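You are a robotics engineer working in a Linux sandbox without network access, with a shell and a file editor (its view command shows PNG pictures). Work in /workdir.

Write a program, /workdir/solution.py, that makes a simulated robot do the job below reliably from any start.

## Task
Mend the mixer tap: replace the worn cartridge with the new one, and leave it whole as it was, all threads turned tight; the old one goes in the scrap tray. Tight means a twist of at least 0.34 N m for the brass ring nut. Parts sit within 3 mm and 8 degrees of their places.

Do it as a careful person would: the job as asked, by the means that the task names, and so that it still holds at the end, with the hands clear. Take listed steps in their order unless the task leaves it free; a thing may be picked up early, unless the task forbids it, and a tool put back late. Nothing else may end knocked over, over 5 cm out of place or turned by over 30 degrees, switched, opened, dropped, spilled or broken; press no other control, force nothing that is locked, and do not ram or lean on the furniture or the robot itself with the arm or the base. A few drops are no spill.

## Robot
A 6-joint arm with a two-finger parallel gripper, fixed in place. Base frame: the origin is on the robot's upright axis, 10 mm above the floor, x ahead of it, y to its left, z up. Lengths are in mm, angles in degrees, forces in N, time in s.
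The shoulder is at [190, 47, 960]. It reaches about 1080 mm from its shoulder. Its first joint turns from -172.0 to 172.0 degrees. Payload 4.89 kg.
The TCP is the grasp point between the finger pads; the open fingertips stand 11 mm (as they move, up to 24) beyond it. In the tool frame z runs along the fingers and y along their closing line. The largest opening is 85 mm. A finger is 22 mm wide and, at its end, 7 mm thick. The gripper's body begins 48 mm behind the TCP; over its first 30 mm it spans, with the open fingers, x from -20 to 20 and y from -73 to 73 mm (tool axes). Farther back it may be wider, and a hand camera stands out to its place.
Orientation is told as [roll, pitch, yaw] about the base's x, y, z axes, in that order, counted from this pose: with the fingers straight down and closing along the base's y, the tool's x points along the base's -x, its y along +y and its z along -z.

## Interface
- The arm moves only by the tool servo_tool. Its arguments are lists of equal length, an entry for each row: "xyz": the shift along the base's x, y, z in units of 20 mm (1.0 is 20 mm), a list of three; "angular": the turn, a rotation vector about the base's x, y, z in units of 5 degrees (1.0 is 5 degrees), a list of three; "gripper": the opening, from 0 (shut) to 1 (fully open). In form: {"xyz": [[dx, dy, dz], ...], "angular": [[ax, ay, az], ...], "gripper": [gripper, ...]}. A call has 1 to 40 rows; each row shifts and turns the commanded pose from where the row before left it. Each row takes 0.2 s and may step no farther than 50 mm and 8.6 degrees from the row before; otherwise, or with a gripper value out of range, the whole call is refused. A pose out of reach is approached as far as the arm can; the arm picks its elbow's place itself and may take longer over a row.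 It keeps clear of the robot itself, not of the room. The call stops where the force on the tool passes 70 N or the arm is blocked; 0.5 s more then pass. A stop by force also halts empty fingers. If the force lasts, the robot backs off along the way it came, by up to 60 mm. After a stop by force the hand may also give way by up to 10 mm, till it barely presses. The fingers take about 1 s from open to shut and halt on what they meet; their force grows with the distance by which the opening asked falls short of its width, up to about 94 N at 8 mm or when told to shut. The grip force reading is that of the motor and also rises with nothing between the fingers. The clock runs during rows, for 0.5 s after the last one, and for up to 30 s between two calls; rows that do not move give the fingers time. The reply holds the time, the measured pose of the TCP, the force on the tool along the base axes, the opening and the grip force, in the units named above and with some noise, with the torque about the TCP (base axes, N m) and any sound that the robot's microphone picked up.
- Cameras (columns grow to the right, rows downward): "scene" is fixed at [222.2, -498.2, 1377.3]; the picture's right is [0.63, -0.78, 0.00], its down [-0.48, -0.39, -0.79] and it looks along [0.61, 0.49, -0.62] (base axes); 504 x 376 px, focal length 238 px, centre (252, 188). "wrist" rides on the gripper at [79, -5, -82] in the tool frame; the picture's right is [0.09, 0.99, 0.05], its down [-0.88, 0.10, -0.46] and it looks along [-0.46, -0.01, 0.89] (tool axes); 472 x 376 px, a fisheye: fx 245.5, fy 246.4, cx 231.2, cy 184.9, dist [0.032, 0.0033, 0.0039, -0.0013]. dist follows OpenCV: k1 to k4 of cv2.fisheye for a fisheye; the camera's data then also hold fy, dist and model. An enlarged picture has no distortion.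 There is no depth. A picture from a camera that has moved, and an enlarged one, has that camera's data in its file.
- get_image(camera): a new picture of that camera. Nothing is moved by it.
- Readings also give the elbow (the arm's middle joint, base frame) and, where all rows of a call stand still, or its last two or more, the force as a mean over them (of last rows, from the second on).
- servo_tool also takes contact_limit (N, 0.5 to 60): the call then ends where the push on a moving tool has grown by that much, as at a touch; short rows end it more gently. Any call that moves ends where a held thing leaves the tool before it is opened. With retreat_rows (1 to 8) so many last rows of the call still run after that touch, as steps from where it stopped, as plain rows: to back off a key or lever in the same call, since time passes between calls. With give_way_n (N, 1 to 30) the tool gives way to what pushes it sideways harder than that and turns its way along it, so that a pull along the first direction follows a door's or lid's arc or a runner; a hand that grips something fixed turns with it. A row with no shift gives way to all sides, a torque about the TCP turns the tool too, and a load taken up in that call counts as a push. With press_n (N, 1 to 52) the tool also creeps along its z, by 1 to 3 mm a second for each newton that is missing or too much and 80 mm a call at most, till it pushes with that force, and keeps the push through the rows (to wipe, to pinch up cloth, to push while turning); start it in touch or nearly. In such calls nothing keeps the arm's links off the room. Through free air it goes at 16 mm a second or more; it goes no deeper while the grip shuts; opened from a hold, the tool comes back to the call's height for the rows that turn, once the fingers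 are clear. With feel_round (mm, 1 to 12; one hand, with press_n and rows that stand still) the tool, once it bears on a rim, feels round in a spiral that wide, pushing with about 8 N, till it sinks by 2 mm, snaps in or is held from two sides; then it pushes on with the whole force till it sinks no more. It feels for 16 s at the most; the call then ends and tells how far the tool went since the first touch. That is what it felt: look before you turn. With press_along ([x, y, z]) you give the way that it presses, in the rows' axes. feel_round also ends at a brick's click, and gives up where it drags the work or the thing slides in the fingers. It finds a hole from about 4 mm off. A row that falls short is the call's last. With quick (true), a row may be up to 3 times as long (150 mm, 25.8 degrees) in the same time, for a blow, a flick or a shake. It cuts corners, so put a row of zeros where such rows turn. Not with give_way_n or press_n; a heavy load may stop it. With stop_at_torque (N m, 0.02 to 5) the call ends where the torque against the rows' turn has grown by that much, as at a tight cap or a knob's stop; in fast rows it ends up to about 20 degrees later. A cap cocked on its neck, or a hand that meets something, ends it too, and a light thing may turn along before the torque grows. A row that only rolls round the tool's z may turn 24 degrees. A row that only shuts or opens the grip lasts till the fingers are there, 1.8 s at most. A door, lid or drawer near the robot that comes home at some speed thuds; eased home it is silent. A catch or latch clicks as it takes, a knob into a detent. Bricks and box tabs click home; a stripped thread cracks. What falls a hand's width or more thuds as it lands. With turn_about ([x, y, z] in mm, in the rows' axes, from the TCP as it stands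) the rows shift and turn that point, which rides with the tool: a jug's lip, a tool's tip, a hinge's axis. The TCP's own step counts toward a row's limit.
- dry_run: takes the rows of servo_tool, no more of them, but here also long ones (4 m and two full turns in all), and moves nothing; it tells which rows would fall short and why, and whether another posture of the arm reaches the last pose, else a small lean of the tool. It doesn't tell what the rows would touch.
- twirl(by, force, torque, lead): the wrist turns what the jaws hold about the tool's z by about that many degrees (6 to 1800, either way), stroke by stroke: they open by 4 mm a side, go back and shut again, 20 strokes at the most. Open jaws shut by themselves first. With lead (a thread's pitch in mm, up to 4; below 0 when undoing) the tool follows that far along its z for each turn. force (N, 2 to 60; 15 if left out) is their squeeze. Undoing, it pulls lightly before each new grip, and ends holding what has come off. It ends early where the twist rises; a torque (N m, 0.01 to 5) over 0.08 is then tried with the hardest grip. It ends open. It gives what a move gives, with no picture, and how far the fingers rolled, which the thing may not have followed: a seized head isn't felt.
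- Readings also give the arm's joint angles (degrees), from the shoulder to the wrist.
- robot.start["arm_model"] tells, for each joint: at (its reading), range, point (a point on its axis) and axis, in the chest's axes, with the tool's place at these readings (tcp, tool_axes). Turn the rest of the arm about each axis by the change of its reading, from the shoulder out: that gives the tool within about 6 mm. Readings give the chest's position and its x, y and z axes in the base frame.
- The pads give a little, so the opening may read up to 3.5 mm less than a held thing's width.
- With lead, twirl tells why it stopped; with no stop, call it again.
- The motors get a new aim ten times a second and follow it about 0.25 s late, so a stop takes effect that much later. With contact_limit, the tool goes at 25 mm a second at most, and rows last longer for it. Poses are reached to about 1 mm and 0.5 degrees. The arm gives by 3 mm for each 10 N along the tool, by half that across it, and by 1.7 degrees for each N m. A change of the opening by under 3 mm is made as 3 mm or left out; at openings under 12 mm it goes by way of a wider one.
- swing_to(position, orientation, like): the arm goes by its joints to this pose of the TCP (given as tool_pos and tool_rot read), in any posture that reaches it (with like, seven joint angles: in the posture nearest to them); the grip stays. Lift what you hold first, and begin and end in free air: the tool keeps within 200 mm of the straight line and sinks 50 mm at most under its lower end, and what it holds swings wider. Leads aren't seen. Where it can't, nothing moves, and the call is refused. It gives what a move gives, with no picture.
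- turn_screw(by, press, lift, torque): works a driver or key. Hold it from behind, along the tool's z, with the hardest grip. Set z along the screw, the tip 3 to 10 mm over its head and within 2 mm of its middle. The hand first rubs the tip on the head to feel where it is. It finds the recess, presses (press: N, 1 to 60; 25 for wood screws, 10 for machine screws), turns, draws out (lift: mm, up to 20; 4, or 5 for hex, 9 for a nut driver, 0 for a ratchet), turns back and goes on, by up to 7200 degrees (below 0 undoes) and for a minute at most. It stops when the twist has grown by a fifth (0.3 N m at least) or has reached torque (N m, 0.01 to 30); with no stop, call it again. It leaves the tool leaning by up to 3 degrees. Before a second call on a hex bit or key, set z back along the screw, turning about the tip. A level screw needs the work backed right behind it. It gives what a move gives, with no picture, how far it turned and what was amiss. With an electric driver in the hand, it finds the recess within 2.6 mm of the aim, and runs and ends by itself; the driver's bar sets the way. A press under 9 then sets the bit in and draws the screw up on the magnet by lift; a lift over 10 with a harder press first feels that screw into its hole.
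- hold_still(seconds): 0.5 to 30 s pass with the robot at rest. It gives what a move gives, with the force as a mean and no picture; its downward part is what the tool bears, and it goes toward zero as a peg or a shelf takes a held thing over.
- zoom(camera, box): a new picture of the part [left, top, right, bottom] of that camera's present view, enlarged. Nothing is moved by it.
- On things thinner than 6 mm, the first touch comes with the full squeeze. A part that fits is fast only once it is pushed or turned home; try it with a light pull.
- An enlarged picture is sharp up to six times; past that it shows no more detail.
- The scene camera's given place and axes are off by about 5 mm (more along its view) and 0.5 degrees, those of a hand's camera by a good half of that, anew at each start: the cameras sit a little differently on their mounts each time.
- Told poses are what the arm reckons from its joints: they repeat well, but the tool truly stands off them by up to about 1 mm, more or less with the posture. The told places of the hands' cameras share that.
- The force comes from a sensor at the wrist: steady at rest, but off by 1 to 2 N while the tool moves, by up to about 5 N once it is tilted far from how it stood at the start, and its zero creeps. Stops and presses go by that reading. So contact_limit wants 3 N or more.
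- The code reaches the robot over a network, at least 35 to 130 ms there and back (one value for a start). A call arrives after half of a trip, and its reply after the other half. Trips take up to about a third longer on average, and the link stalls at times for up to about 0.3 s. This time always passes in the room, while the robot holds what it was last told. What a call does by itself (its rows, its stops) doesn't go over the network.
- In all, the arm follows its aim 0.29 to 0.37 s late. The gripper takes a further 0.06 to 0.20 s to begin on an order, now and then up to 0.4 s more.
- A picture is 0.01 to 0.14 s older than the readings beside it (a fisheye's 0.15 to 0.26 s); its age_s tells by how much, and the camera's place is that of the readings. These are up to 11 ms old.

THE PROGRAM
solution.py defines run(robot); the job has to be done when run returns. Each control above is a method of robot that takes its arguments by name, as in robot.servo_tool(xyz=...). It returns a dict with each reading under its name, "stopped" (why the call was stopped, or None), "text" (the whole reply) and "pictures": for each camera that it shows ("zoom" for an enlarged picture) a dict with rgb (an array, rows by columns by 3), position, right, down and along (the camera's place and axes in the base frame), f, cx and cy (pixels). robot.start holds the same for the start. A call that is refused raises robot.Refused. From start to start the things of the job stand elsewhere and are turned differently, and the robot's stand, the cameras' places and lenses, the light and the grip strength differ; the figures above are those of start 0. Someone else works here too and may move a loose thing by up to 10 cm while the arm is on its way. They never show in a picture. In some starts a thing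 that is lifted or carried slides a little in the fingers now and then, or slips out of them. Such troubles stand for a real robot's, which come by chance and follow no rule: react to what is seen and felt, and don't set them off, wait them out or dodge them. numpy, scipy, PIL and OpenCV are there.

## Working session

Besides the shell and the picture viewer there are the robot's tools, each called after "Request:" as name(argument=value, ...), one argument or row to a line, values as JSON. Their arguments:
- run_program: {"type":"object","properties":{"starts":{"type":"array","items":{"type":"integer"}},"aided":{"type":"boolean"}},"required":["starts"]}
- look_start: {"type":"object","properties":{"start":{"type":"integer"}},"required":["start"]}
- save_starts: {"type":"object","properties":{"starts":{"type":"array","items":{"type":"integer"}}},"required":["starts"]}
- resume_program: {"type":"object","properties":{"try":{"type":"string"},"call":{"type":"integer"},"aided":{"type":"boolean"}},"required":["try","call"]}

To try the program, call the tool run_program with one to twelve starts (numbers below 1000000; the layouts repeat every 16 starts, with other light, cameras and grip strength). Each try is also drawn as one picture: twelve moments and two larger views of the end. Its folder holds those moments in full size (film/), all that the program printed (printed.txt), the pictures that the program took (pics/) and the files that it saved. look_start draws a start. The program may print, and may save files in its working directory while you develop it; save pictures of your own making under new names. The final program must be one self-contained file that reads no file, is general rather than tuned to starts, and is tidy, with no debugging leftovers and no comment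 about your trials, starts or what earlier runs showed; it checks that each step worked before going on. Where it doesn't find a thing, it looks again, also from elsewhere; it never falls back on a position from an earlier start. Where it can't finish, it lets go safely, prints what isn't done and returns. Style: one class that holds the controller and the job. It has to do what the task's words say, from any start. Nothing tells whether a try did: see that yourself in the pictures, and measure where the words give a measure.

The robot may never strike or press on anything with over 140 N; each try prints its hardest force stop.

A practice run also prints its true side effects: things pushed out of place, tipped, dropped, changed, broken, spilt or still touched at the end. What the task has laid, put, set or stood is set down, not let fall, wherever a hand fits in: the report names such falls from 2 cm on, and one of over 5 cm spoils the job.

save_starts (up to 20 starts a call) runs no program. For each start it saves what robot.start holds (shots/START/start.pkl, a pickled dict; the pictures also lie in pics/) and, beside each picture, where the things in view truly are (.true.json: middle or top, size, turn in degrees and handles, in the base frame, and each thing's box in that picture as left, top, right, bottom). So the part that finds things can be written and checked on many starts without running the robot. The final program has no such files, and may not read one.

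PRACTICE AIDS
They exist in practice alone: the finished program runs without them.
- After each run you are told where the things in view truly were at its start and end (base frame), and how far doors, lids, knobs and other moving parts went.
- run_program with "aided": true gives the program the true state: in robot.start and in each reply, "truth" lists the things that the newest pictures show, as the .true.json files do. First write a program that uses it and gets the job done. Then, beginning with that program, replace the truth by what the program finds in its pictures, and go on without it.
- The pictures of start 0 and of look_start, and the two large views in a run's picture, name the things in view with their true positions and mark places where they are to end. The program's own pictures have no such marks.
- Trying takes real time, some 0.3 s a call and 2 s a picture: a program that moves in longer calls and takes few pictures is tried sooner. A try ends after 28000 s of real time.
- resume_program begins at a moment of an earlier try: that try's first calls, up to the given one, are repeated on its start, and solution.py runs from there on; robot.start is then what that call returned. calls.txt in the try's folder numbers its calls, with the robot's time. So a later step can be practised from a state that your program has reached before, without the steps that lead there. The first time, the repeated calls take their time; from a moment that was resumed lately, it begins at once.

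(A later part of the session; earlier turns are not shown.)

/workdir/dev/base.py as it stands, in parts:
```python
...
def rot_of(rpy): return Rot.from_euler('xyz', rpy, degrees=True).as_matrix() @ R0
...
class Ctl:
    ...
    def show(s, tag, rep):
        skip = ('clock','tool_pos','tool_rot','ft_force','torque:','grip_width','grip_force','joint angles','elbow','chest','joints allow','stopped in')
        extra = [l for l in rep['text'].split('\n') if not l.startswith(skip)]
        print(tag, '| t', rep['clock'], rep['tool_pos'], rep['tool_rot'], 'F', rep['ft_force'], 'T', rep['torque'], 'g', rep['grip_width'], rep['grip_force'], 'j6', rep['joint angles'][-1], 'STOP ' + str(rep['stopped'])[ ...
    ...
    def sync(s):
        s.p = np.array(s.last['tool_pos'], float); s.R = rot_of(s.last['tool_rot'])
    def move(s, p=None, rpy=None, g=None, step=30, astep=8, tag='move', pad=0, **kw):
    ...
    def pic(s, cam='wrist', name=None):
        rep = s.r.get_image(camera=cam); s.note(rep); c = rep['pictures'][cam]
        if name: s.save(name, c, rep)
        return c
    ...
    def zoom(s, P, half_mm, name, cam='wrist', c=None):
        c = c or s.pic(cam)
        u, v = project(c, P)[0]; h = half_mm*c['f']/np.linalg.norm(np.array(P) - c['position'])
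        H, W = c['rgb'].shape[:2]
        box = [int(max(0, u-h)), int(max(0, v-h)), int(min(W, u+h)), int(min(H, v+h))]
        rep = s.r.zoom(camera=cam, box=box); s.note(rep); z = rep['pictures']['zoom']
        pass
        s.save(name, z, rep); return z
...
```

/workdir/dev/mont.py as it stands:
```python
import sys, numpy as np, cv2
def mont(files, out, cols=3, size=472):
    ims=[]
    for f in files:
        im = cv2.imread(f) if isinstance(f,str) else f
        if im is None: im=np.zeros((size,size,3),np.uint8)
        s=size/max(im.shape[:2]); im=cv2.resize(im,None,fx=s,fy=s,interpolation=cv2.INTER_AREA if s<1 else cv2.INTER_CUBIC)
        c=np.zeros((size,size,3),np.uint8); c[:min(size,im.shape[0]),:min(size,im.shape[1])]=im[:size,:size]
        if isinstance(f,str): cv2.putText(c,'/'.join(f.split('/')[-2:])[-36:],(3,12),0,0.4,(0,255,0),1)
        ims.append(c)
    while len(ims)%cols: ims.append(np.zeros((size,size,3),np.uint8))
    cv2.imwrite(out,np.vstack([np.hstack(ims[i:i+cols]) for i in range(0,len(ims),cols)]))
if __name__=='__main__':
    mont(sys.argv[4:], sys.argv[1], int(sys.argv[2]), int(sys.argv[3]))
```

View /workdir/pics/m.png

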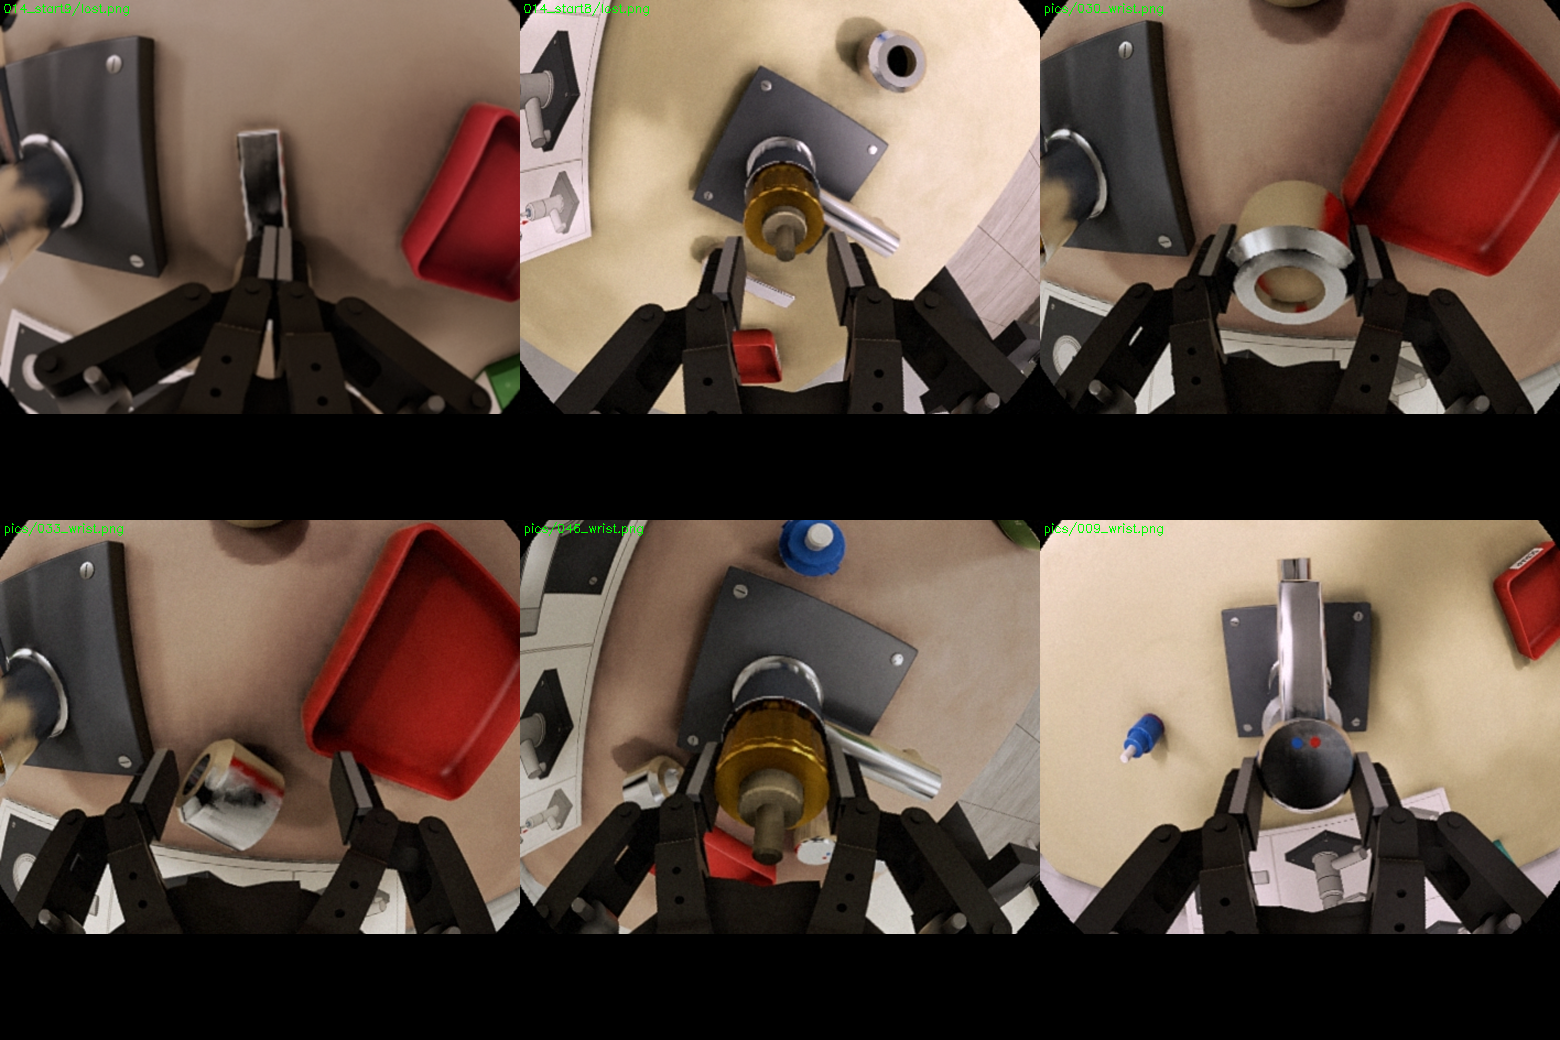

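```bash
cd /workdir
cat > dev/e11.py <<'EOF'
def run(robot):
    c = Ctl(robot); show = c.show
    c.show = lambda tag, rep: ('heard' in rep['text'] or 'out of reach' in rep['text'] or rep['stopped']) and show(tag, rep)
    T = np.array([888.0, -179.7, 800]); N = np.array([933, -264, 788.])
    w = c.pic()
    off = c.R.T @ (w['position'] - c.p)
    def cam_at(P, rpy):
        c.sync(); c.move(np.array(P) - rot_of(rpy) @ off, rpy, pad=2)
    things = dict(lever=([708, -283, 768], 62), nut=([700, -181, 765], 32), dome=([735, -92, 771], 36), tap=([870, -181, 790], 115), seat=([888, -180, 825], 40), new=(N, 45), tray=([815, 5, 770], 85))
    c.move([860, -180, 920])
    for i, (P, rpy, names) in enumerate([([760, -180, 1020], [0, 0, 4], 'tap seat'), ([860, -70, 1000], [0, 0, -86], 'tap seat'), ([860, -290, 1000], [0, 0, 94], 'tap seat'),
            ([720, -380, 960], [0, 0, 94], 'lever nut'), ([720, -260, 960], [0, 0, 94], 'lever nut dome'), ([720, -130, 960], [0, 0, 60], 'dome tray'), ([720, -20, 960], [0, 0, -86], 'nut dome'), ([720, -180, 940], [0, 0, -86], 'lever'),
            ([600, -180, 980], [0, 0, 4], 'nut dome lever tap'),
            ([575, -130, 840], [0, -40, 4], 'nut dome tap seat tray'), ([575, -230, 830], [0, -40, 4], 'lever tap new'), ([600, -400, 900], [0, -40, 40], 'tap'), ([700, -430, 830], [0, -40, 80], 'lever'), ([830, -400, 850], [0, -40, 70], 'tap seat new')]):
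        cam_at(P, rpy); w = c.pic()
        for n in names.split(): c.zoom(things[n][0], things[n][1], f'{n}_{i:02d}', c=w)
EOF
cat dev/base.py dev/e11.py > solution.py
```

```text
(no output)
```

Request:
resume_program(
  try="runs/009_start0",
  call=100,
  aided=true,
)

```text
start 0: the program ran to its end; ended at 229 s after 63 calls; force stops 0; side effects: none; picture: runs/015_start0/film.png
truly, at the start (base frame, mm): new cartridge middle [933.0, -264.0, 788.0], turned -32.0 degrees; chrome dome middle [888.0, -180.0, 844.0], turned -86.0 degrees; tap lever middle [857.0, -182.0, 883.0], turned -86.0 degrees; scrap top [815.0, 5.0, 756.0], turned -78.0 degrees
truly, at the end (base frame, mm): new cartridge middle [933.0, -264.0, 788.0], turned -32.0 degrees; brass ring nut middle [700.0, -181.0, 765.0], turned 35.0 degrees; chrome dome middle [718.0, 2.0, 771.0], turned -88.0 degrees; tap lever middle [708.0, -283.0, 768.0], turned -86.0 degrees; worn cartridge middle [815.0, 4.0, 792.0], turned -86.0 degrees; toilet brush middle [1041.0, -400.0, 936.0], turned -125.0 degrees; scrap tray middle [815.0, 5.0, 766.0], turned -78.0 degrees; leaflet middle [1138.0, -80.0, 870.0], turned -93.0 degrees
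```

```bash
cd /workdir; d=runs/015_start0; python3 dev/mont.py pics/m.png 3 472 $d/{lever_12,lever_04,nut_09,dome_09,tap_13,new_13}.png
```

```text
(no output)
```

View /workdir/pics/m.png

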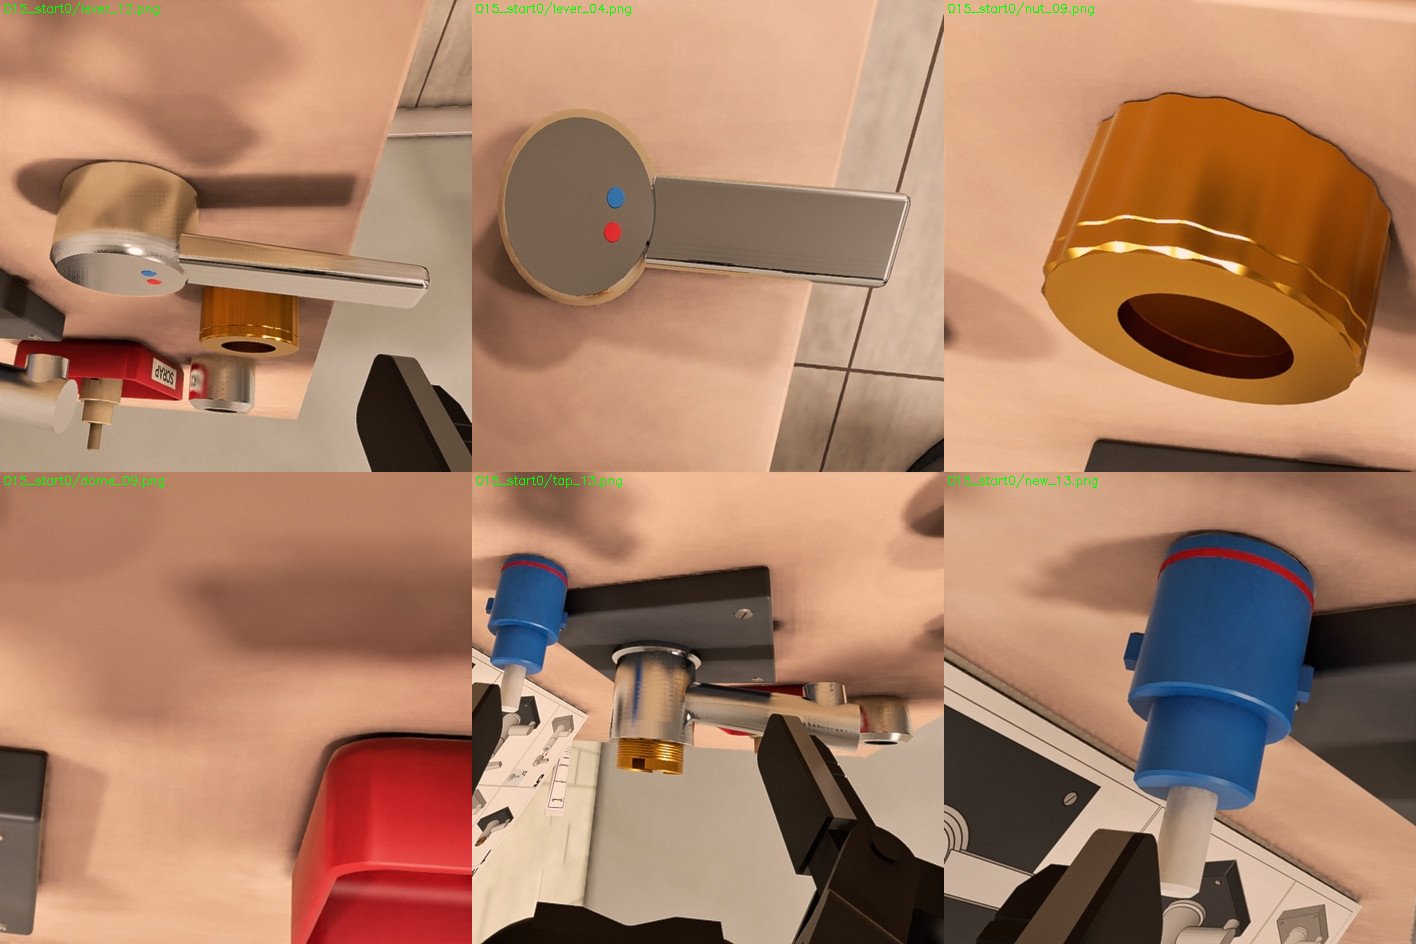

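```bash
mkdir -p /workdir/src; cd /workdir; cat > src/10_geometry.py <<'EOF'
import itertools
from types import SimpleNamespace as Record

import cv2
import numpy as np
from scipy import ndimage
from scipy.spatial import ConvexHull
from scipy.spatial.transform import Rotation

UP = np.array([0.0, 0.0, 1.0])
FINGERS_DOWN = np.diag([-1.0, 1.0, -1.0])


# ---------------------------------------------------------------- geometry

def unit(v):
    v = np.asarray(v, float)
    return v / (np.linalg.norm(v, axis=-1, keepdims=True) + 1e-12)


def length(v):
    return float(np.linalg.norm(v))


def wrap(angle, period=360.0):
    return (angle + period / 2) % period - period / 2


def heading(v):
    return float(np.degrees(np.arctan2(v[1], v[0])))


def towards(angle):
    return np.array([np.cos(np.radians(angle)), np.sin(np.radians(angle)), 0.0])


def between(a, b):
    return float(np.degrees(np.arccos(np.clip(unit(a) @ unit(b), -1, 1))))


def at_height(p, z):
    return np.array([p[0], p[1], z], float)


def turn(vector):
    """Rotation matrix of a rotation vector in degrees."""
    return cv2.Rodrigues(np.radians(np.asarray(vector, float)))[0]


def euler(yaw, pitch=0.0, roll=0.0):
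    return turn([0, 0, yaw]) @ turn([0, pitch, 0]) @ turn([roll, 0, 0])


def frame(p=(0, 0, 0), R=np.eye(3), scale=(1, 1, 1)):
    return Record(p=np.array(p, float), R=R, scale=np.array(scale, float))


def to_world(f, points):
    return (points * f.scale) @ f.R.T + f.p


def to_local(f, points):
    return ((points - f.p) @ f.R) / f.scale


def changed(record, **fields):
    return Record(**{**vars(record), **fields})

EOF
cat > src/20_shapes.py <<'EOF'

# ------------------------------------------------------------------ shapes
# A shape is a set of solids (turned or convex) with the edges that show on them.

def ring(r, z, x=0.0, y=0.0, n=40):
    a = (np.arange(n) + 0.5) * 2 * np.pi / n
    c, s = np.cos(a), np.sin(a)
    return np.stack([x + r * c, y + r * s, z + 0 * a, -s, c, 0 * a], 1)


def line(a, b, n):
    a, b = np.array(a, float), np.array(b, float)
    t = ((np.arange(n) + 1.0) / (n + 1))[:, None]
    return np.hstack([a + t * (b - a), np.tile(unit(b - a), (n, 1))])


def turned(outer, inner=None, place=frame()):
    """A solid of revolution; its profiles are rows of (radius, height)."""
    return Record(outer=np.array(outer, float), place=place, planes=None,
                  inner=None if inner is None else np.array(inner, float))


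def convex(corners):
    corners = np.array(corners, float)
    return Record(corners=corners, planes=np.unique(ConvexHull(corners).equations.round(6), axis=0))


def box_corners(xs, ys, zs):
    return np.array(list(itertools.product(xs, ys, zs)), float)


def box_edges(corners, counts):
    return [line(corners[i], corners[i | bit], n)
            for bit, n in zip((4, 2, 1), counts) for i in range(8) if n and not i & bit]


def make_shape(solids, edges):
    return Record(solids=solids, edges=np.vstack(edges) if edges else np.zeros((0, 6)))


def inside(shape, points, skin=0.4):
    hit = np.zeros(points.shape[:-1], bool)
    for solid in shape.solids:
        if solid.planes is not None:
            hit |= (points @ solid.planes[:, :3].T + solid.planes[:, 3]).max(-1) < -skin
            continue
        q = to_local(solid.place, points)
        r, z = np.hypot(q[..., 0], q[..., 1]), q[..., 2]
        radii, heights = solid.outer.T
        within = (z > heights[0] + skin) & (z < heights[-1] - skin) & (r < np.interp(z, heights, radii) - skin)
        if solid.inner is not None:
            within &= r > np.interp(z, solid.inner[:, 1], solid.inner[:, 0]) + skin
        hit |= within
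    return hit


def flanks(solid, eye):
    """The lines along which the sight from the eye grazes a turned solid."""
    e = to_local(solid.place, eye)
    rows = []
    for (r0, z0), (r1, z1) in zip(solid.outer[:-1], solid.outer[1:]):
        if z1 - z0 < 4.5:
            continue
        cosine = (r0 + (r1 - r0) * (e[2] - z0) / (z1 - z0)) / (np.hypot(e[0], e[1]) + 1e-9)
        if abs(cosine) > 0.97:
            continue
        for side in (-1, 1):
            d = towards(heading(e) + side * np.degrees(np.arccos(cosine)))
            ends = to_world(solid.place, np.array([r0 * d + z0 * UP, r1 * d + z1 * UP]))
            rows.append(line(*ends, 2 if z1 - z0 < 9 else 7))
    return rows


def all_edges(shape, eye):
    round_solids = (s for s in shape.solids if s.planes is None)
    return np.vstack([shape.edges] + [row for s in round_solids for row in flanks(s, eye)])


SIGHT_STEPS = np.concatenate([np.arange(1.0, 12, 1.2), np.arange(12, 50, 2.5), np.arange(50, 150, 5.0)])


def hidden(points, eye, things):
    """Which points the things, pairs of shape and frame, hide from the eye."""
    probes = points[:, None] + unit(eye - points)[:, None] * SIGHT_STEPS[:, None]
    covered = np.zeros(len(points), bool)
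    for shape, place in things:
        covered |= inside(shape, to_local(place, probes)).any(1)
    return covered

EOF
cat > src/30_views.py <<'EOF'

# ---------------------------------------------------------------- pictures

def make_view(picture, hand=None, opening=None):
    """A picture with its camera; hand is the tool's frame if the camera rides on it."""
    rgb = np.ascontiguousarray(picture["rgb"])
    return Record(rgb=rgb, tone=np.log(rgb.astype(np.float32) + 30) * 100, cache={},
                  eye=np.array(picture["position"], float),
                  axes=np.array([picture[k] for k in ("right", "down", "along")], float),
                  focal=np.array([picture["f"], picture.get("fy") or picture["f"]], float),
                  centre=np.array([picture["cx"], picture["cy"]], float) - 0.5,
                  dist=np.array(picture["dist"], float) if picture.get("model") == "fisheye" else None,
                  hand=hand, opening=opening)


def remounted(view, error):
    """The view with its camera shifted and turned on the hand (mm, degrees; tool axes)."""
    R = view.hand.R
    return changed(view, eye=view.eye + R @ error[:3], axes=view.axes @ turn(R @ error[3:6]).T)


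def bent(view, angle):
    return angle * (1 + np.polyval(np.append(view.dist[::-1], 0), angle * angle))


def project(view, points):
    q = (np.asarray(points, float) - view.eye) @ view.axes.T
    if view.dist is None:
        gain = 1 / np.maximum(q[..., 2], 1e-3)
    else:
        r = np.hypot(q[..., 0], q[..., 1]) + 1e-9
        gain = bent(view, np.minimum(np.arctan2(r, q[..., 2]), 1.6)) / r
    return q[..., :2] * gain[..., None] * view.focal + view.centre


def sight(view, pixel):
    q = (np.asarray(pixel, float) - view.centre) / view.focal
    if view.dist is not None:
        r = length(q) + 1e-9
        angles = np.linspace(0, 1.5, 200)
        q = q / r * np.tan(np.interp(r, bent(view, angles), angles))
    return unit(np.append(q, 1) @ view.axes)


def on_level(view, pixel, z):
    d = sight(view, pixel)
    return view.eye + d * (z - view.eye[2]) / min(d[2], -0.05)


def magnification(view, point):
    """Pixels per mm near a point."""
    side = unit(np.cross(point - view.eye, view.axes[1]))
    return length(project(view, point + side) - project(view, point))


def sample(image, pixels, nearest=False):
    flat = np.clip(pixels, -9, 9999).reshape(-1, 2).astype(np.float32)
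    rows = np.pad(flat, ((0, -len(flat) % 512 or 512), (0, 0))).reshape(-1, 512, 2)
    values = cv2.remap(image, rows, None, cv2.INTER_NEAREST if nearest else cv2.INTER_LINEAR)
    return values.reshape((-1,) + image.shape[2:])[:len(flat)].reshape(pixels.shape[:-1] + image.shape[2:])


def usable(view):
    """Mask of the pixels that show the room: not the border, the lens's rim or the hand."""
    if "usable" not in view.cache:
        mask = np.zeros(view.rgb.shape[:2], np.uint8)
        mask[3:-3, 3:-3] = 1
        if view.dist is not None:
            v, u = np.indices(mask.shape)
            mask[np.hypot(u - view.centre[0], v - view.centre[1]) > 0.98 * view.focal[0]] = 0
        if view.hand is not None:
            for solid in hand_shape(view.opening).solids:
                corners = to_world(view.hand, solid.corners)
                corners = (corners[:, None] + corners[None]).reshape(-1, 3) / 2
                corners = corners[(corners - view.eye) @ view.axes[2] > 8]
                pixels = np.clip(project(view, corners), -20000, 20000).astype(np.int32)
                cv2.fillConvexPoly(mask, cv2.convexHull(pixels), 0)
        view.cache["usable"] = cv2.erode(mask, np.ones((3, 3), np.uint8))
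    return view.cache["usable"]


def smoothed(view, blur):
    key = ("smoothed", round(blur, 1))
    if key not in view.cache:
        view.cache[key] = cv2.GaussianBlur(view.tone, (0, 0), key[1])
    return view.cache[key]


def outline(view, shape, place, others=()):
    """The edges of a placed shape that show in a view, in the shape's own axes."""
    edges = all_edges(shape, to_local(place, view.eye))
    points = to_world(place, edges[:, :3])
    shown = sample(usable(view), project(view, points), nearest=True) > 0
    shown[shown] = ~hidden(points[shown], view.eye, [(shape, place), *others])
    return edges[shown]


def trace(view, edges, place):
    """Where edges fall in a view, and their normals there."""
    pixels = project(view, to_world(place, edges[:, :3]))
    along = unit(project(view, to_world(place, edges[:, :3] + 0.2 * edges[:, 3:])) - pixels)
    return pixels, along[:, ::-1] * [1, -1]


def match_edges(view, shape, place, reach, others=()):
    """For each visible edge point, the edge of the picture that lies across it within reach (mm)."""
    edges = outline(view, shape, place, others)
    if len(edges) < 4:
        return None
    pixels, normals = trace(view, edges, place)
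    zoom = magnification(view, to_world(place, edges[:, :3].mean(0)))
    span = max(2.5, reach * zoom)
    image = smoothed(view, 0.8 if span < 8 else 1.4)
    offsets = np.arange(-np.ceil(span) - 2, np.ceil(span) + 3)
    probes = pixels[:, None] + normals[:, None] * offsets[:, None]
    aside = 1.5 * (normals[:, ::-1] * [1, -1])[:, None]
    left, middle, right = (sample(image, probes + k * aside) for k in (-1, 0, 1))
    across = np.linalg.norm(np.gradient(left + middle + right, axis=1), axis=2) / 3
    slant = np.linalg.norm(right - left, axis=2)[:, 1:-1] / 3
    before, here, after = across[:, :-2], across[:, 1:-1], across[:, 2:]
    peak = (here >= before) & (here > after) & (here > 1.0) & (slant < 0.6 * here)
    peak &= sample(usable(view), probes[:, 1:-1], nearest=True) > 0
    strength = here / (here + 4)
    merit = peak * strength * np.exp(-1.2 * (offsets[1:-1] / span) ** 2)
    best = (np.arange(len(edges)), merit.argmax(1))
    shift = offsets[1:-1][best[1]] + 0.5 * (after - before)[best] / ((2 * here - before - after)[best] + 1e-6)
    found = merit[best] > 0
    return Record(points=edges[found, :3], normals=normals[found], zoom=zoom, count=len(edges),
                  targets=(pixels + normals * shift[:, None])[found], weights=strength[best][found])


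def misfit(match, view, place):
    """Distances (mm) of matched edge points from their edges in the picture."""
    pixels = project(view, to_world(place, match.points))
    return ((pixels - match.targets) * match.normals).sum(1) / match.zoom


def fit(scene, spread, reaches):
    """Fits parameters, zero to within spread at first, so that modelled edges meet pictured ones.

    scene(parameters) lists (view, shape, frame, other things). Gives the parameters and, for each
    entry, the share of its edge points that found an edge and how many were in view.
    """
    spread = np.asarray(spread, float)
    x = np.zeros(len(spread))
    shares = []
    for reach in reaches:
        matches = [match_edges(view, shape, place, reach, others) for view, shape, place, others in scene(x)]
        if not any(m and len(m.points) for m in matches):
            return x, np.zeros((len(matches), 2))

        def misfits(y):
            return [misfit(m, entry[0], entry[2]) if m else np.zeros(0) for m, entry in zip(matches, scene(y))]

        strengths = np.concatenate([m.weights for m in matches if m])
        widths = np.concatenate([np.full(len(m.points), max(reach / 3, 0.5 / m.zoom)) for m in matches if m])
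        r = np.concatenate(misfits(x))
        slopes = np.stack([np.concatenate(misfits(x + d)) - r for d in np.diag(spread) * 0.01], 1) * 100
        for _ in range(4):
            w = strengths / (widths ** 2 + r ** 2) / (1 + (r / widths / 2) ** 2)
            normal = slopes.T @ (slopes * w[:, None]) + np.eye(len(x))
            x = x - spread * np.linalg.solve(normal, slopes.T @ (w * r) + x / spread)
            r = np.concatenate(misfits(x))
        shares = [(np.minimum(m.weights * 2.5, 1)[np.abs(e) < max(0.45, 0.9 / m.zoom)].sum() / m.count, m.count)
                  if m else (0.0, 0) for m, e in zip(matches, misfits(x))]
    return x, np.array(shares)

EOF
cat > dev/geo.py <<'EOF'
import pickle, glob, sys
sys.path.insert(0,'/workdir/dev'); from mont import mont
for f in ['10_geometry','20_shapes','30_views']: exec(open(f'/workdir/src/{f}.py').read())
def fingertip(o): return np.sqrt(57.15**2-(o/2-4.9)**2)-32.4
def hand_shape(o):
    tip=fingertip(o); y=o/2; S=[]
    for s in (-1,1):
        S.append(convex([(x,s*a,b) for x in (-11,11) for a,b in ((y,tip),(y+8,tip),(y+14,tip-20),(y+14,tip-39),(y,tip-39))]))
        S.append(convex([(x,s*a,b) for x in (-19,19) for a,b in ((y+1,tip-39),(y+14,tip-38),(y+33,tip-47),(70,-80),(6,-80))]))
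    S.append(convex(box_corners((-36,36),(-40,40),(-80,-62))))
    return make_shape(S,[])
def load(f,o=85):
    c=pickle.load(open(f,'rb')); return make_view(c,frame(c['tool_pos'],euler(*c['tool_rot'][::-1])@FINGERS_DOWN),o)
def draw(view,items,k=2):
    im=cv2.resize(view.rgb[...,::-1],None,fx=k,fy=k,interpolation=cv2.INTER_CUBIC)
    m=cv2.resize(usable(view),None,fx=k,fy=k); im[m==0,0]=np.minimum(im[m==0,0].astype(int)+90,255)
    for it in items:
        e=outline(view,it[0],it[1],it[2] if len(it)>2 else ())
        if not len(e): continue
        p,n=trace(view,e,it[1]); t=n[:,::-1]*[1,-1]
        for a,b in zip(p,t): cv2.line(im,tuple((((a-b*1.5)+.5)*k*16-8).astype(int)),tuple((((a+b*1.5)+.5)*k*16-8).astype(int)),(0,255,0),1,cv2.LINE_AA,4)
    return im
G={}
G['cart']=dict(r=17,z1=36,z2=37,rc=16,rn=12,z3=51,z4=52,rnc=11,rs=5,z5=70,z6=71.5,rsc=3.7,za=3.5,zb=5.5,ly=19,lw=3,l0=20,l1=26)
def cart(g):
    g=Record(**g); lugs=[box_corners((-g.lw,g.lw),(s*(g.r-.3),s*g.ly),(g.l0,g.l1)) for s in (-1,1)]
    return make_shape([turned([(g.r-1,0),(g.r,1),(g.r,g.z1),(g.rc,g.z2),(g.rn,g.z2+.01),(g.rn,g.z3),(g.rnc,g.z4),(g.rs,g.z4+.01),(g.rs,g.z5),(g.rsc,g.z6)])]+[convex(l) for l in lugs],
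      [ring(g.r,g.za),ring(g.r,g.zb),ring(g.r,g.z1),ring(g.rc,g.z2),ring(g.rn,g.z2),ring(g.rn,g.z3),ring(g.rnc,g.z4),ring(g.rs,g.z4),ring(g.rs,g.z5),ring(g.rsc,g.z6)]+[e for l in lugs for e in box_edges(l,(4,2,4))])
G['nut']=dict(r=22.6,z1=21.5,h=25.5,rh=12.7,rt=22)
def nut(g):
    g=Record(**g); return make_shape([turned([(g.r,0),(g.r,g.h-.7),(g.rt,g.h)],[(20,0),(20,22),(g.rh,22.01),(g.rh,g.h)])],[ring(g.r,0,n=90),ring(g.r,g.z1,n=90),ring(g.rt,g.h,n=90),ring(g.rh,g.h)])
G['dome']=dict(r=25.5,z1=33,h=38,rt=19.5,rh=13)
def dome(g):
    g=Record(**g); return make_shape([turned([(g.r,0),(g.r,g.z1),(g.rt,g.h)],[(23.5,0),(23.5,32),(g.rh,32.01),(g.rh,g.h)])],[ring(g.r,0),ring(g.r,g.z1),ring(g.rt,g.h),ring(g.rh,g.h)])
G['lever']=dict(r=22,z1=24,h=27,rt=19.5,dx=-10.5,dy=4.2,dr=2.4,w=10.5,L=84,a0=17.5,a1=26,b0=25,b1=32.5,dz=27.2)
def lever(g):
    g=Record(**g); c=np.array([(x,y,z) for x,zs in ((-g.L,(g.b0,g.b1)),(-19,(g.a0,g.a1))) for y in (-g.w,g.w) for z in zs])
    return make_shape([turned([(g.r,0),(g.r,g.z1),(g.rt,g.h)]),convex(c)],[ring(g.r,0),ring(g.r,g.z1),ring(g.rt,g.h),ring(g.dr,g.dz,g.dx,g.dy,12),ring(g.dr,g.dz,g.dx,-g.dy,12)]+box_edges(c,(16,6,0)))
G['tap']=dict(x0=-85,x1=55,y=70,h=16,sx0=-73,sx1=43,sy=58,sr=4.5,sz=16.6,rf=30.5,zf=18,rf2=29,zf2=19.5,r=25.5,zb=73,rc=19.5,zc=88,ri=18.5,rp=11.5,zp=55,lp=112,tp=0.0)
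def tap(g):
    g=Record(**g); c=box_corners((g.x0,g.x1),(-g.y,g.y),(0,g.h)); sp=frame((0,0,g.zp),euler(0,-90+g.tp)); e=ring(g.rp,g.lp)
    return make_shape([convex(c),turned([(g.rf,g.h),(g.rf,g.zf),(g.rf2,g.zf2),(g.r,g.zf2+.01),(g.r,g.zb),(g.rc,g.zb+.01),(g.rc,g.zc)],[(0,60),(17.5,60.1),(17.5,g.zc)]),turned([(g.rp,24),(g.rp,g.lp)],place=sp)],
      box_edges(c,(20,20,0))+[ring(g.sr,g.sz,x,y,16) for x in (g.sx0,g.sx1) for y in (-g.sy,g.sy)]+[ring(g.rf,g.h),ring(g.rf,g.zf),ring(g.r,g.zb),ring(g.rc,g.zb),ring(g.rc,g.zc),ring(g.ri,g.zc),np.hstack([to_world(sp,e[:,:3]),e[:,3:]@sp.R.T])])
D='/workdir/runs/015_start0/'
views=dict(cart=[load(f) for f in sorted(glob.glob(D+'new_*.pkl'))],nut=[load(f) for f in sorted(glob.glob(D+'nut_*.pkl'))],
  dome=[load('/workdir/runs/006_start0/dome_t.pkl',70)],lever=[load(f) for f in sorted(glob.glob(D+'lever_*.pkl'))],
  tap=[load(f) for f in sorted(glob.glob(D+'tap_*.pkl'))+sorted(glob.glob(D+'seat_*.pkl'))])
P=dict(cart=[933,-264,751.7,58],nut=[700,-181,751.7,0],dome=[735,-92,751.7,0],lever=[739,-281,751.7,4],tap=[888,-180,751.7,4])
F=dict(cart=cart,nut=nut,dome=dome,lever=lever,tap=tap)
if __name__=='__main__':
    ims=[]
    for n,i in (('tap',0),('tap',1),('tap',7),('lever',5),('cart',1),('nut',4)):
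        ims.append(draw(views[n][i],[(F[n](G[n]),frame(P[n][:3],euler(P[n][3])))]))
    mont(ims,'/workdir/pics/m.png',3,560)
EOF
python3 dev/geo.py
```

```text
(no output)
```

View /workdir/pics/m.png

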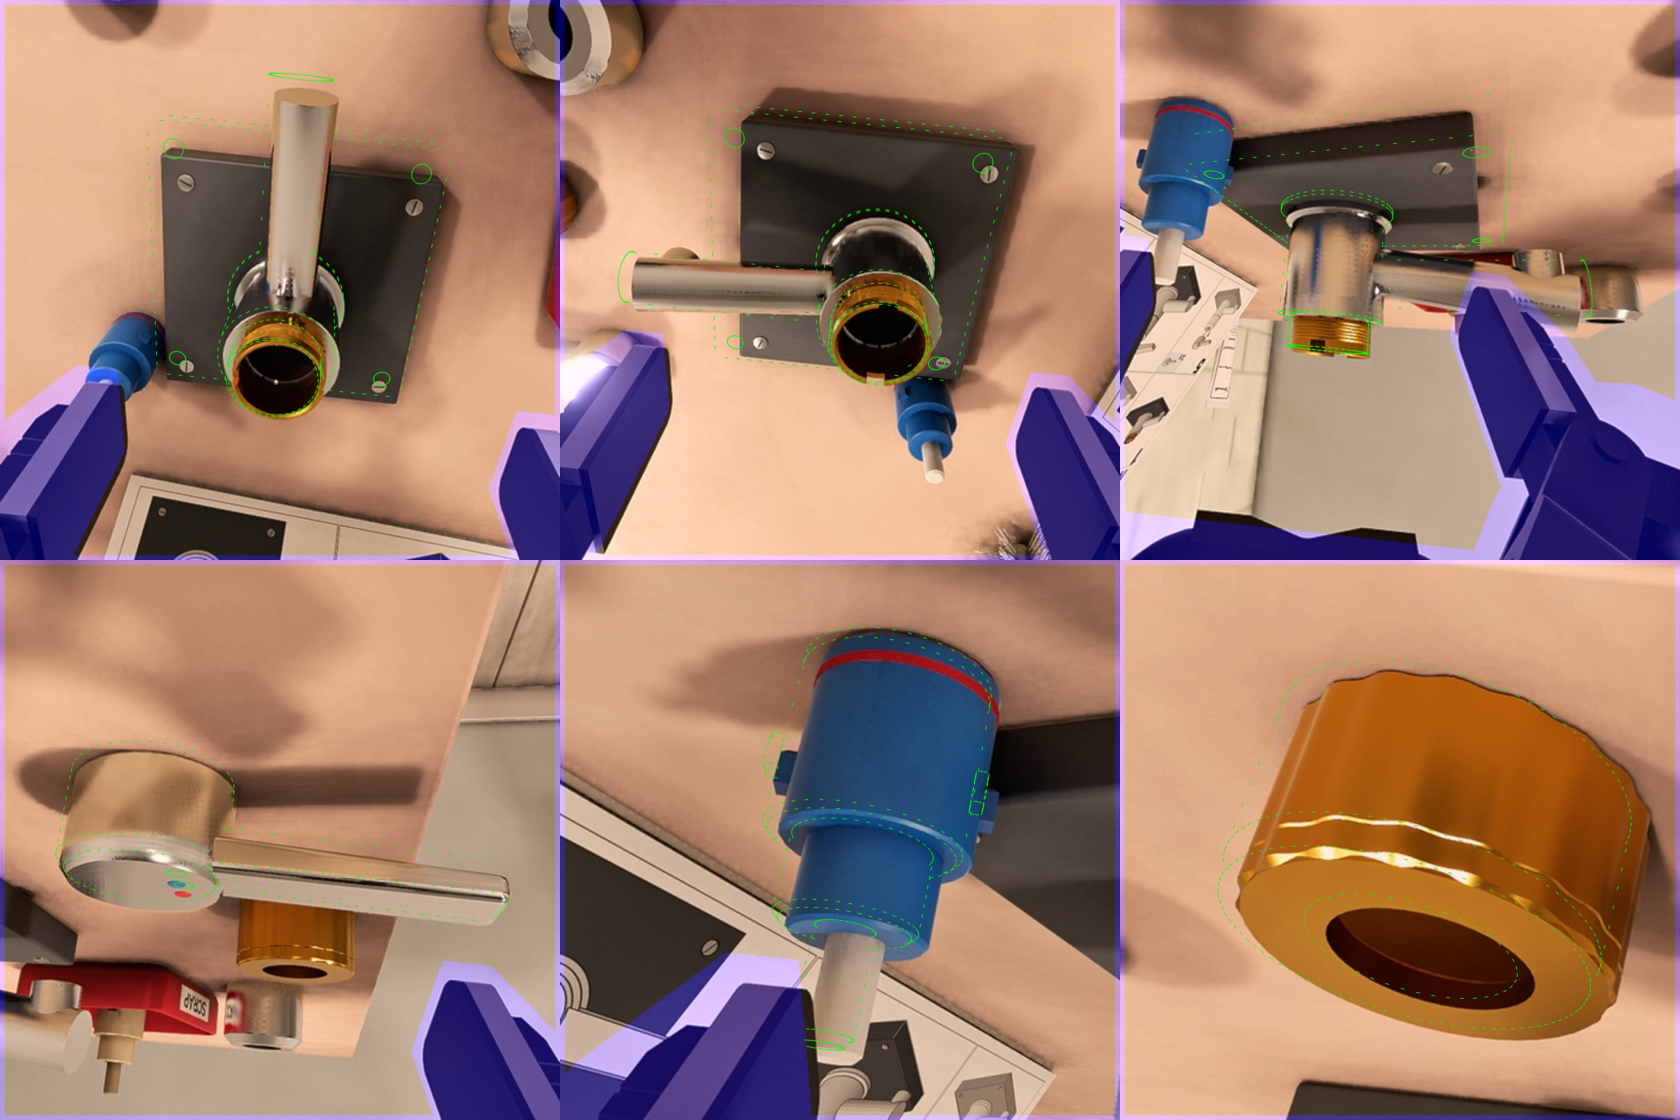

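```bash
cd /workdir; cat > dev/geofit.py <<'EOF'
from geo import *
G['tap'].update(x0=-71,x1=56,y=65,h=20,sx0=-59,sx1=44,sy=52,sr=4,sz=20.5,rf=29,zf=22,zf2=23.5,rf2=27.5,zc=89,lp=108,zp=50,tp=5)
G['cart'].update(l0=22,l1=28)
views['dome']=[load('/workdir/runs/006_start0/dome_t.pkl',70)]
views['dome2']=[load(D+f+'.pkl') for f in ('tray_05','tray_09','lever_12','tap_13','tap_00')]; P['dome2']=[718,2,751.7,0]
views['cart']+= [load('/workdir/runs/010_start0/seat.pkl')]
views['cart2']=[load(f'/workdir/runs/010_start0/{a}.pkl') for a in 'abcd']; P['cart2']=[931,-268,751.7,60]
kind=lambda n:n.rstrip('2')
cal=np.zeros(6); z0=[751.7]
params=[('cal',i,2 if i<3 else .3) for i in range(6)]+[('z0',0,1)]+[('P',(n,i),1.0) for n in P for i in (0,1,3)]
gp=[('G',(n,k),2.0) for n in G for k in G[n]]
def add(p,d):
    if p[0]=='cal': cal[p[1]]+=d
    elif p[0]=='z0': z0[0]+=d
    elif p[0]=='P': P[p[1][0]][p[1][1]]+=d
    else: G[p[1][0]][p[1][1]]+=d
pl=lambda n: frame((P[n][0],P[n][1],z0[0]),euler(P[n][3]))
for it,reach in enumerate([4,3,2.5,3,2.5,2,1.5,1.2,1,.8,.6,.5,.5]):
    ps=params+(gp if it>=3 else [])
    M=[]
    for n in views:
        if it<3 and n=='tap': continue
        sh=F[kind(n)](G[kind(n)])
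        for v in views[n]:
            w=remounted(v,cal); m=match_edges(w,sh,pl(n),reach)
            if m and len(m.points)>5:
                e=all_edges(sh,to_local(pl(n),w.eye))[:,:3]; m.idx=np.linalg.norm(m.points[:,None]-e[None],axis=2).argmin(1); M.append((n,v,m))
    def res(only=None):
        S={n:F[n](G[n]) for n in G if only in (None,n)}; out=[]
        for n,v,m in M:
            if kind(n) in S:
                w=remounted(v,cal); m.points=all_edges(S[kind(n)],to_local(pl(n),w.eye))[m.idx,:3]; r=misfit(m,w,pl(n))
                if only is None and base: m.r=r
            else: r=m.r
            out.append(r)
        return np.concatenate(out)
    base=True; r=res(); base=False; J=[]
    for p in ps:
        add(p,.002); J.append((res(p[1][0] if p[0]=='G' else None)-r)/.002*p[2]); add(p,-.002)
    J=np.array(J).T; s=np.concatenate([m.weights for _,_,m in M]); wd=max(reach/3,.2); x=np.zeros(len(ps))
    for _ in range(8):
        rr=r+J@x; w=s/(wd**2+rr**2)/(1+(rr/wd/2)**2); x=-np.linalg.solve(J.T@(J*w[:,None])+4*np.eye(len(x)),J.T@(w*r))
    for p,d in zip(ps,x): add(p,d*p[2])
    print(reach,len(r),np.median(abs(r+J@x)).round(3),cal.round(2),round(z0[0],2))
for n in G: print(n,{k:round(float(v),2) for k,v in G[n].items()})
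for n in P: print(n,np.round(P[n],2))
pickle.dump((G,P,cal,z0),open('geo.pkl','wb'))
ims=[]
for n,i in (('tap',1),('tap',7),('lever',5),('cart',1),('nut',4),('dome',0)):
    ims.append(draw(remounted(views[n][i],cal),[(F[n](G[n]),pl(n))]))
mont(ims,'/workdir/pics/m.png',3,560)
EOF
cd dev; time python3 geofit.py
```

```text
4 4729 0.547 [ 0.55 -1.13  0.13  0.06  0.16 -0.07] 751.68
3 4827 0.363 [ 0.64 -1.29  0.16  0.1   0.23 -0.13] 751.59
2.5 4846 0.335 [ 0.5  -1.32 -0.01  0.1   0.29 -0.15] 751.73
3 8600 0.267 [ 0.46 -1.33 -0.3   0.07  0.28 -0.1 ] 752.13
2.5 8758 0.237 [ 0.56 -1.36 -0.3   0.05  0.29 -0.09] 752.19
2 8694 0.221 [ 0.58 -1.38 -0.32  0.04  0.29 -0.1 ] 752.25
1.5 8641 0.203 [ 0.57 -1.37 -0.4   0.04  0.29 -0.1 ] 752.31
1.2 8662 0.182 [ 0.57 -1.36 -0.43  0.05  0.29 -0.11] 752.37
1 8633 0.173 [ 0.58 -1.36 -0.46  0.05  0.28 -0.11] 752.42
0.8 8606 0.165 [ 0.59 -1.35 -0.49  0.06  0.27 -0.11] 752.46
0.6 8588 0.162 [ 0.61 -1.35 -0.5   0.06  0.27 -0.11] 752.47
0.5 8552 0.16 [ 0.62 -1.34 -0.5   0.06  0.27 -0.11] 752.47
0.5 8558 0.16 [ 0.64 -1.34 -0.51  0.06  0.27 -0.11] 752.47
cart {'r': 16.74, 'z1': 34.45, 'z2': 35.17, 'rc': 16.19, 'rn': 11.91, 'z3': 50.48, 'z4': 51.28, 'rnc': 11.17, 'rs': 4.8, 'z5': 70.24, 'z6': 71.39, 'rsc': 3.62, 'za': 4.23, 'zb': 4.23, 'ly': 19.24, 'lw': 2.95, 'l0': 20.6, 'l1': 26.38}
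nut {'r': 22.85, 'z1': 21.01, 'h': 25.33, 'rh': 12.54, 'rt': 22.12}
dome {'r': 25.36, 'z1': 32.96, 'h': 38.28, 'rt': 20.18, 'rh': 12.61}
lever {'r': 21.96, 'z1': 24.14, 'h': 27.39, 'rt': 19.59, 'dx': -9.6, 'dy': 3.83, 'dr': 2.22, 'w': 9.11, 'L': 83.73, 'a0': 16.0, 'a1': 26.03, 'b0': 25.63, 'b1': 31.4, 'dz': 27.4}
tap {'x0': -71.49, 'x1': 56.79, 'y': 66.64, 'h': 16.65, 'sx0': -59.47, 'sx1': 45.01, 'sy': 54.53, 'sr': 3.98, 'sz': 17.99, 'rf': 28.67, 'zf': 20.66, 'rf2': 27.5, 'zf2': 23.5, 'r': 25.48, 'zb': 72.44, 'rc': 19.17, 'zc': 87.94, 'ri': 18.1, 'rp': 11.86, 'zp': 43.18, 'lp': 108.54, 'tp': 8.35}
cart [ 933.2  -262.53  751.7    58.36]
nut [ 699.72 -179.6   751.7    -0.  ]
dome [735.07 -91.19 751.7   -0.  ]
lever [ 739.47 -279.79  751.7     3.72]
tap [ 887.75 -178.85  751.7     3.87]
dome2 [717.     2.59 751.7    0.  ]
cart2 [ 931.16 -267.49  751.7    59.95]
real	0m9.856s
user	0m10.877s
sys	0m0.607s
```

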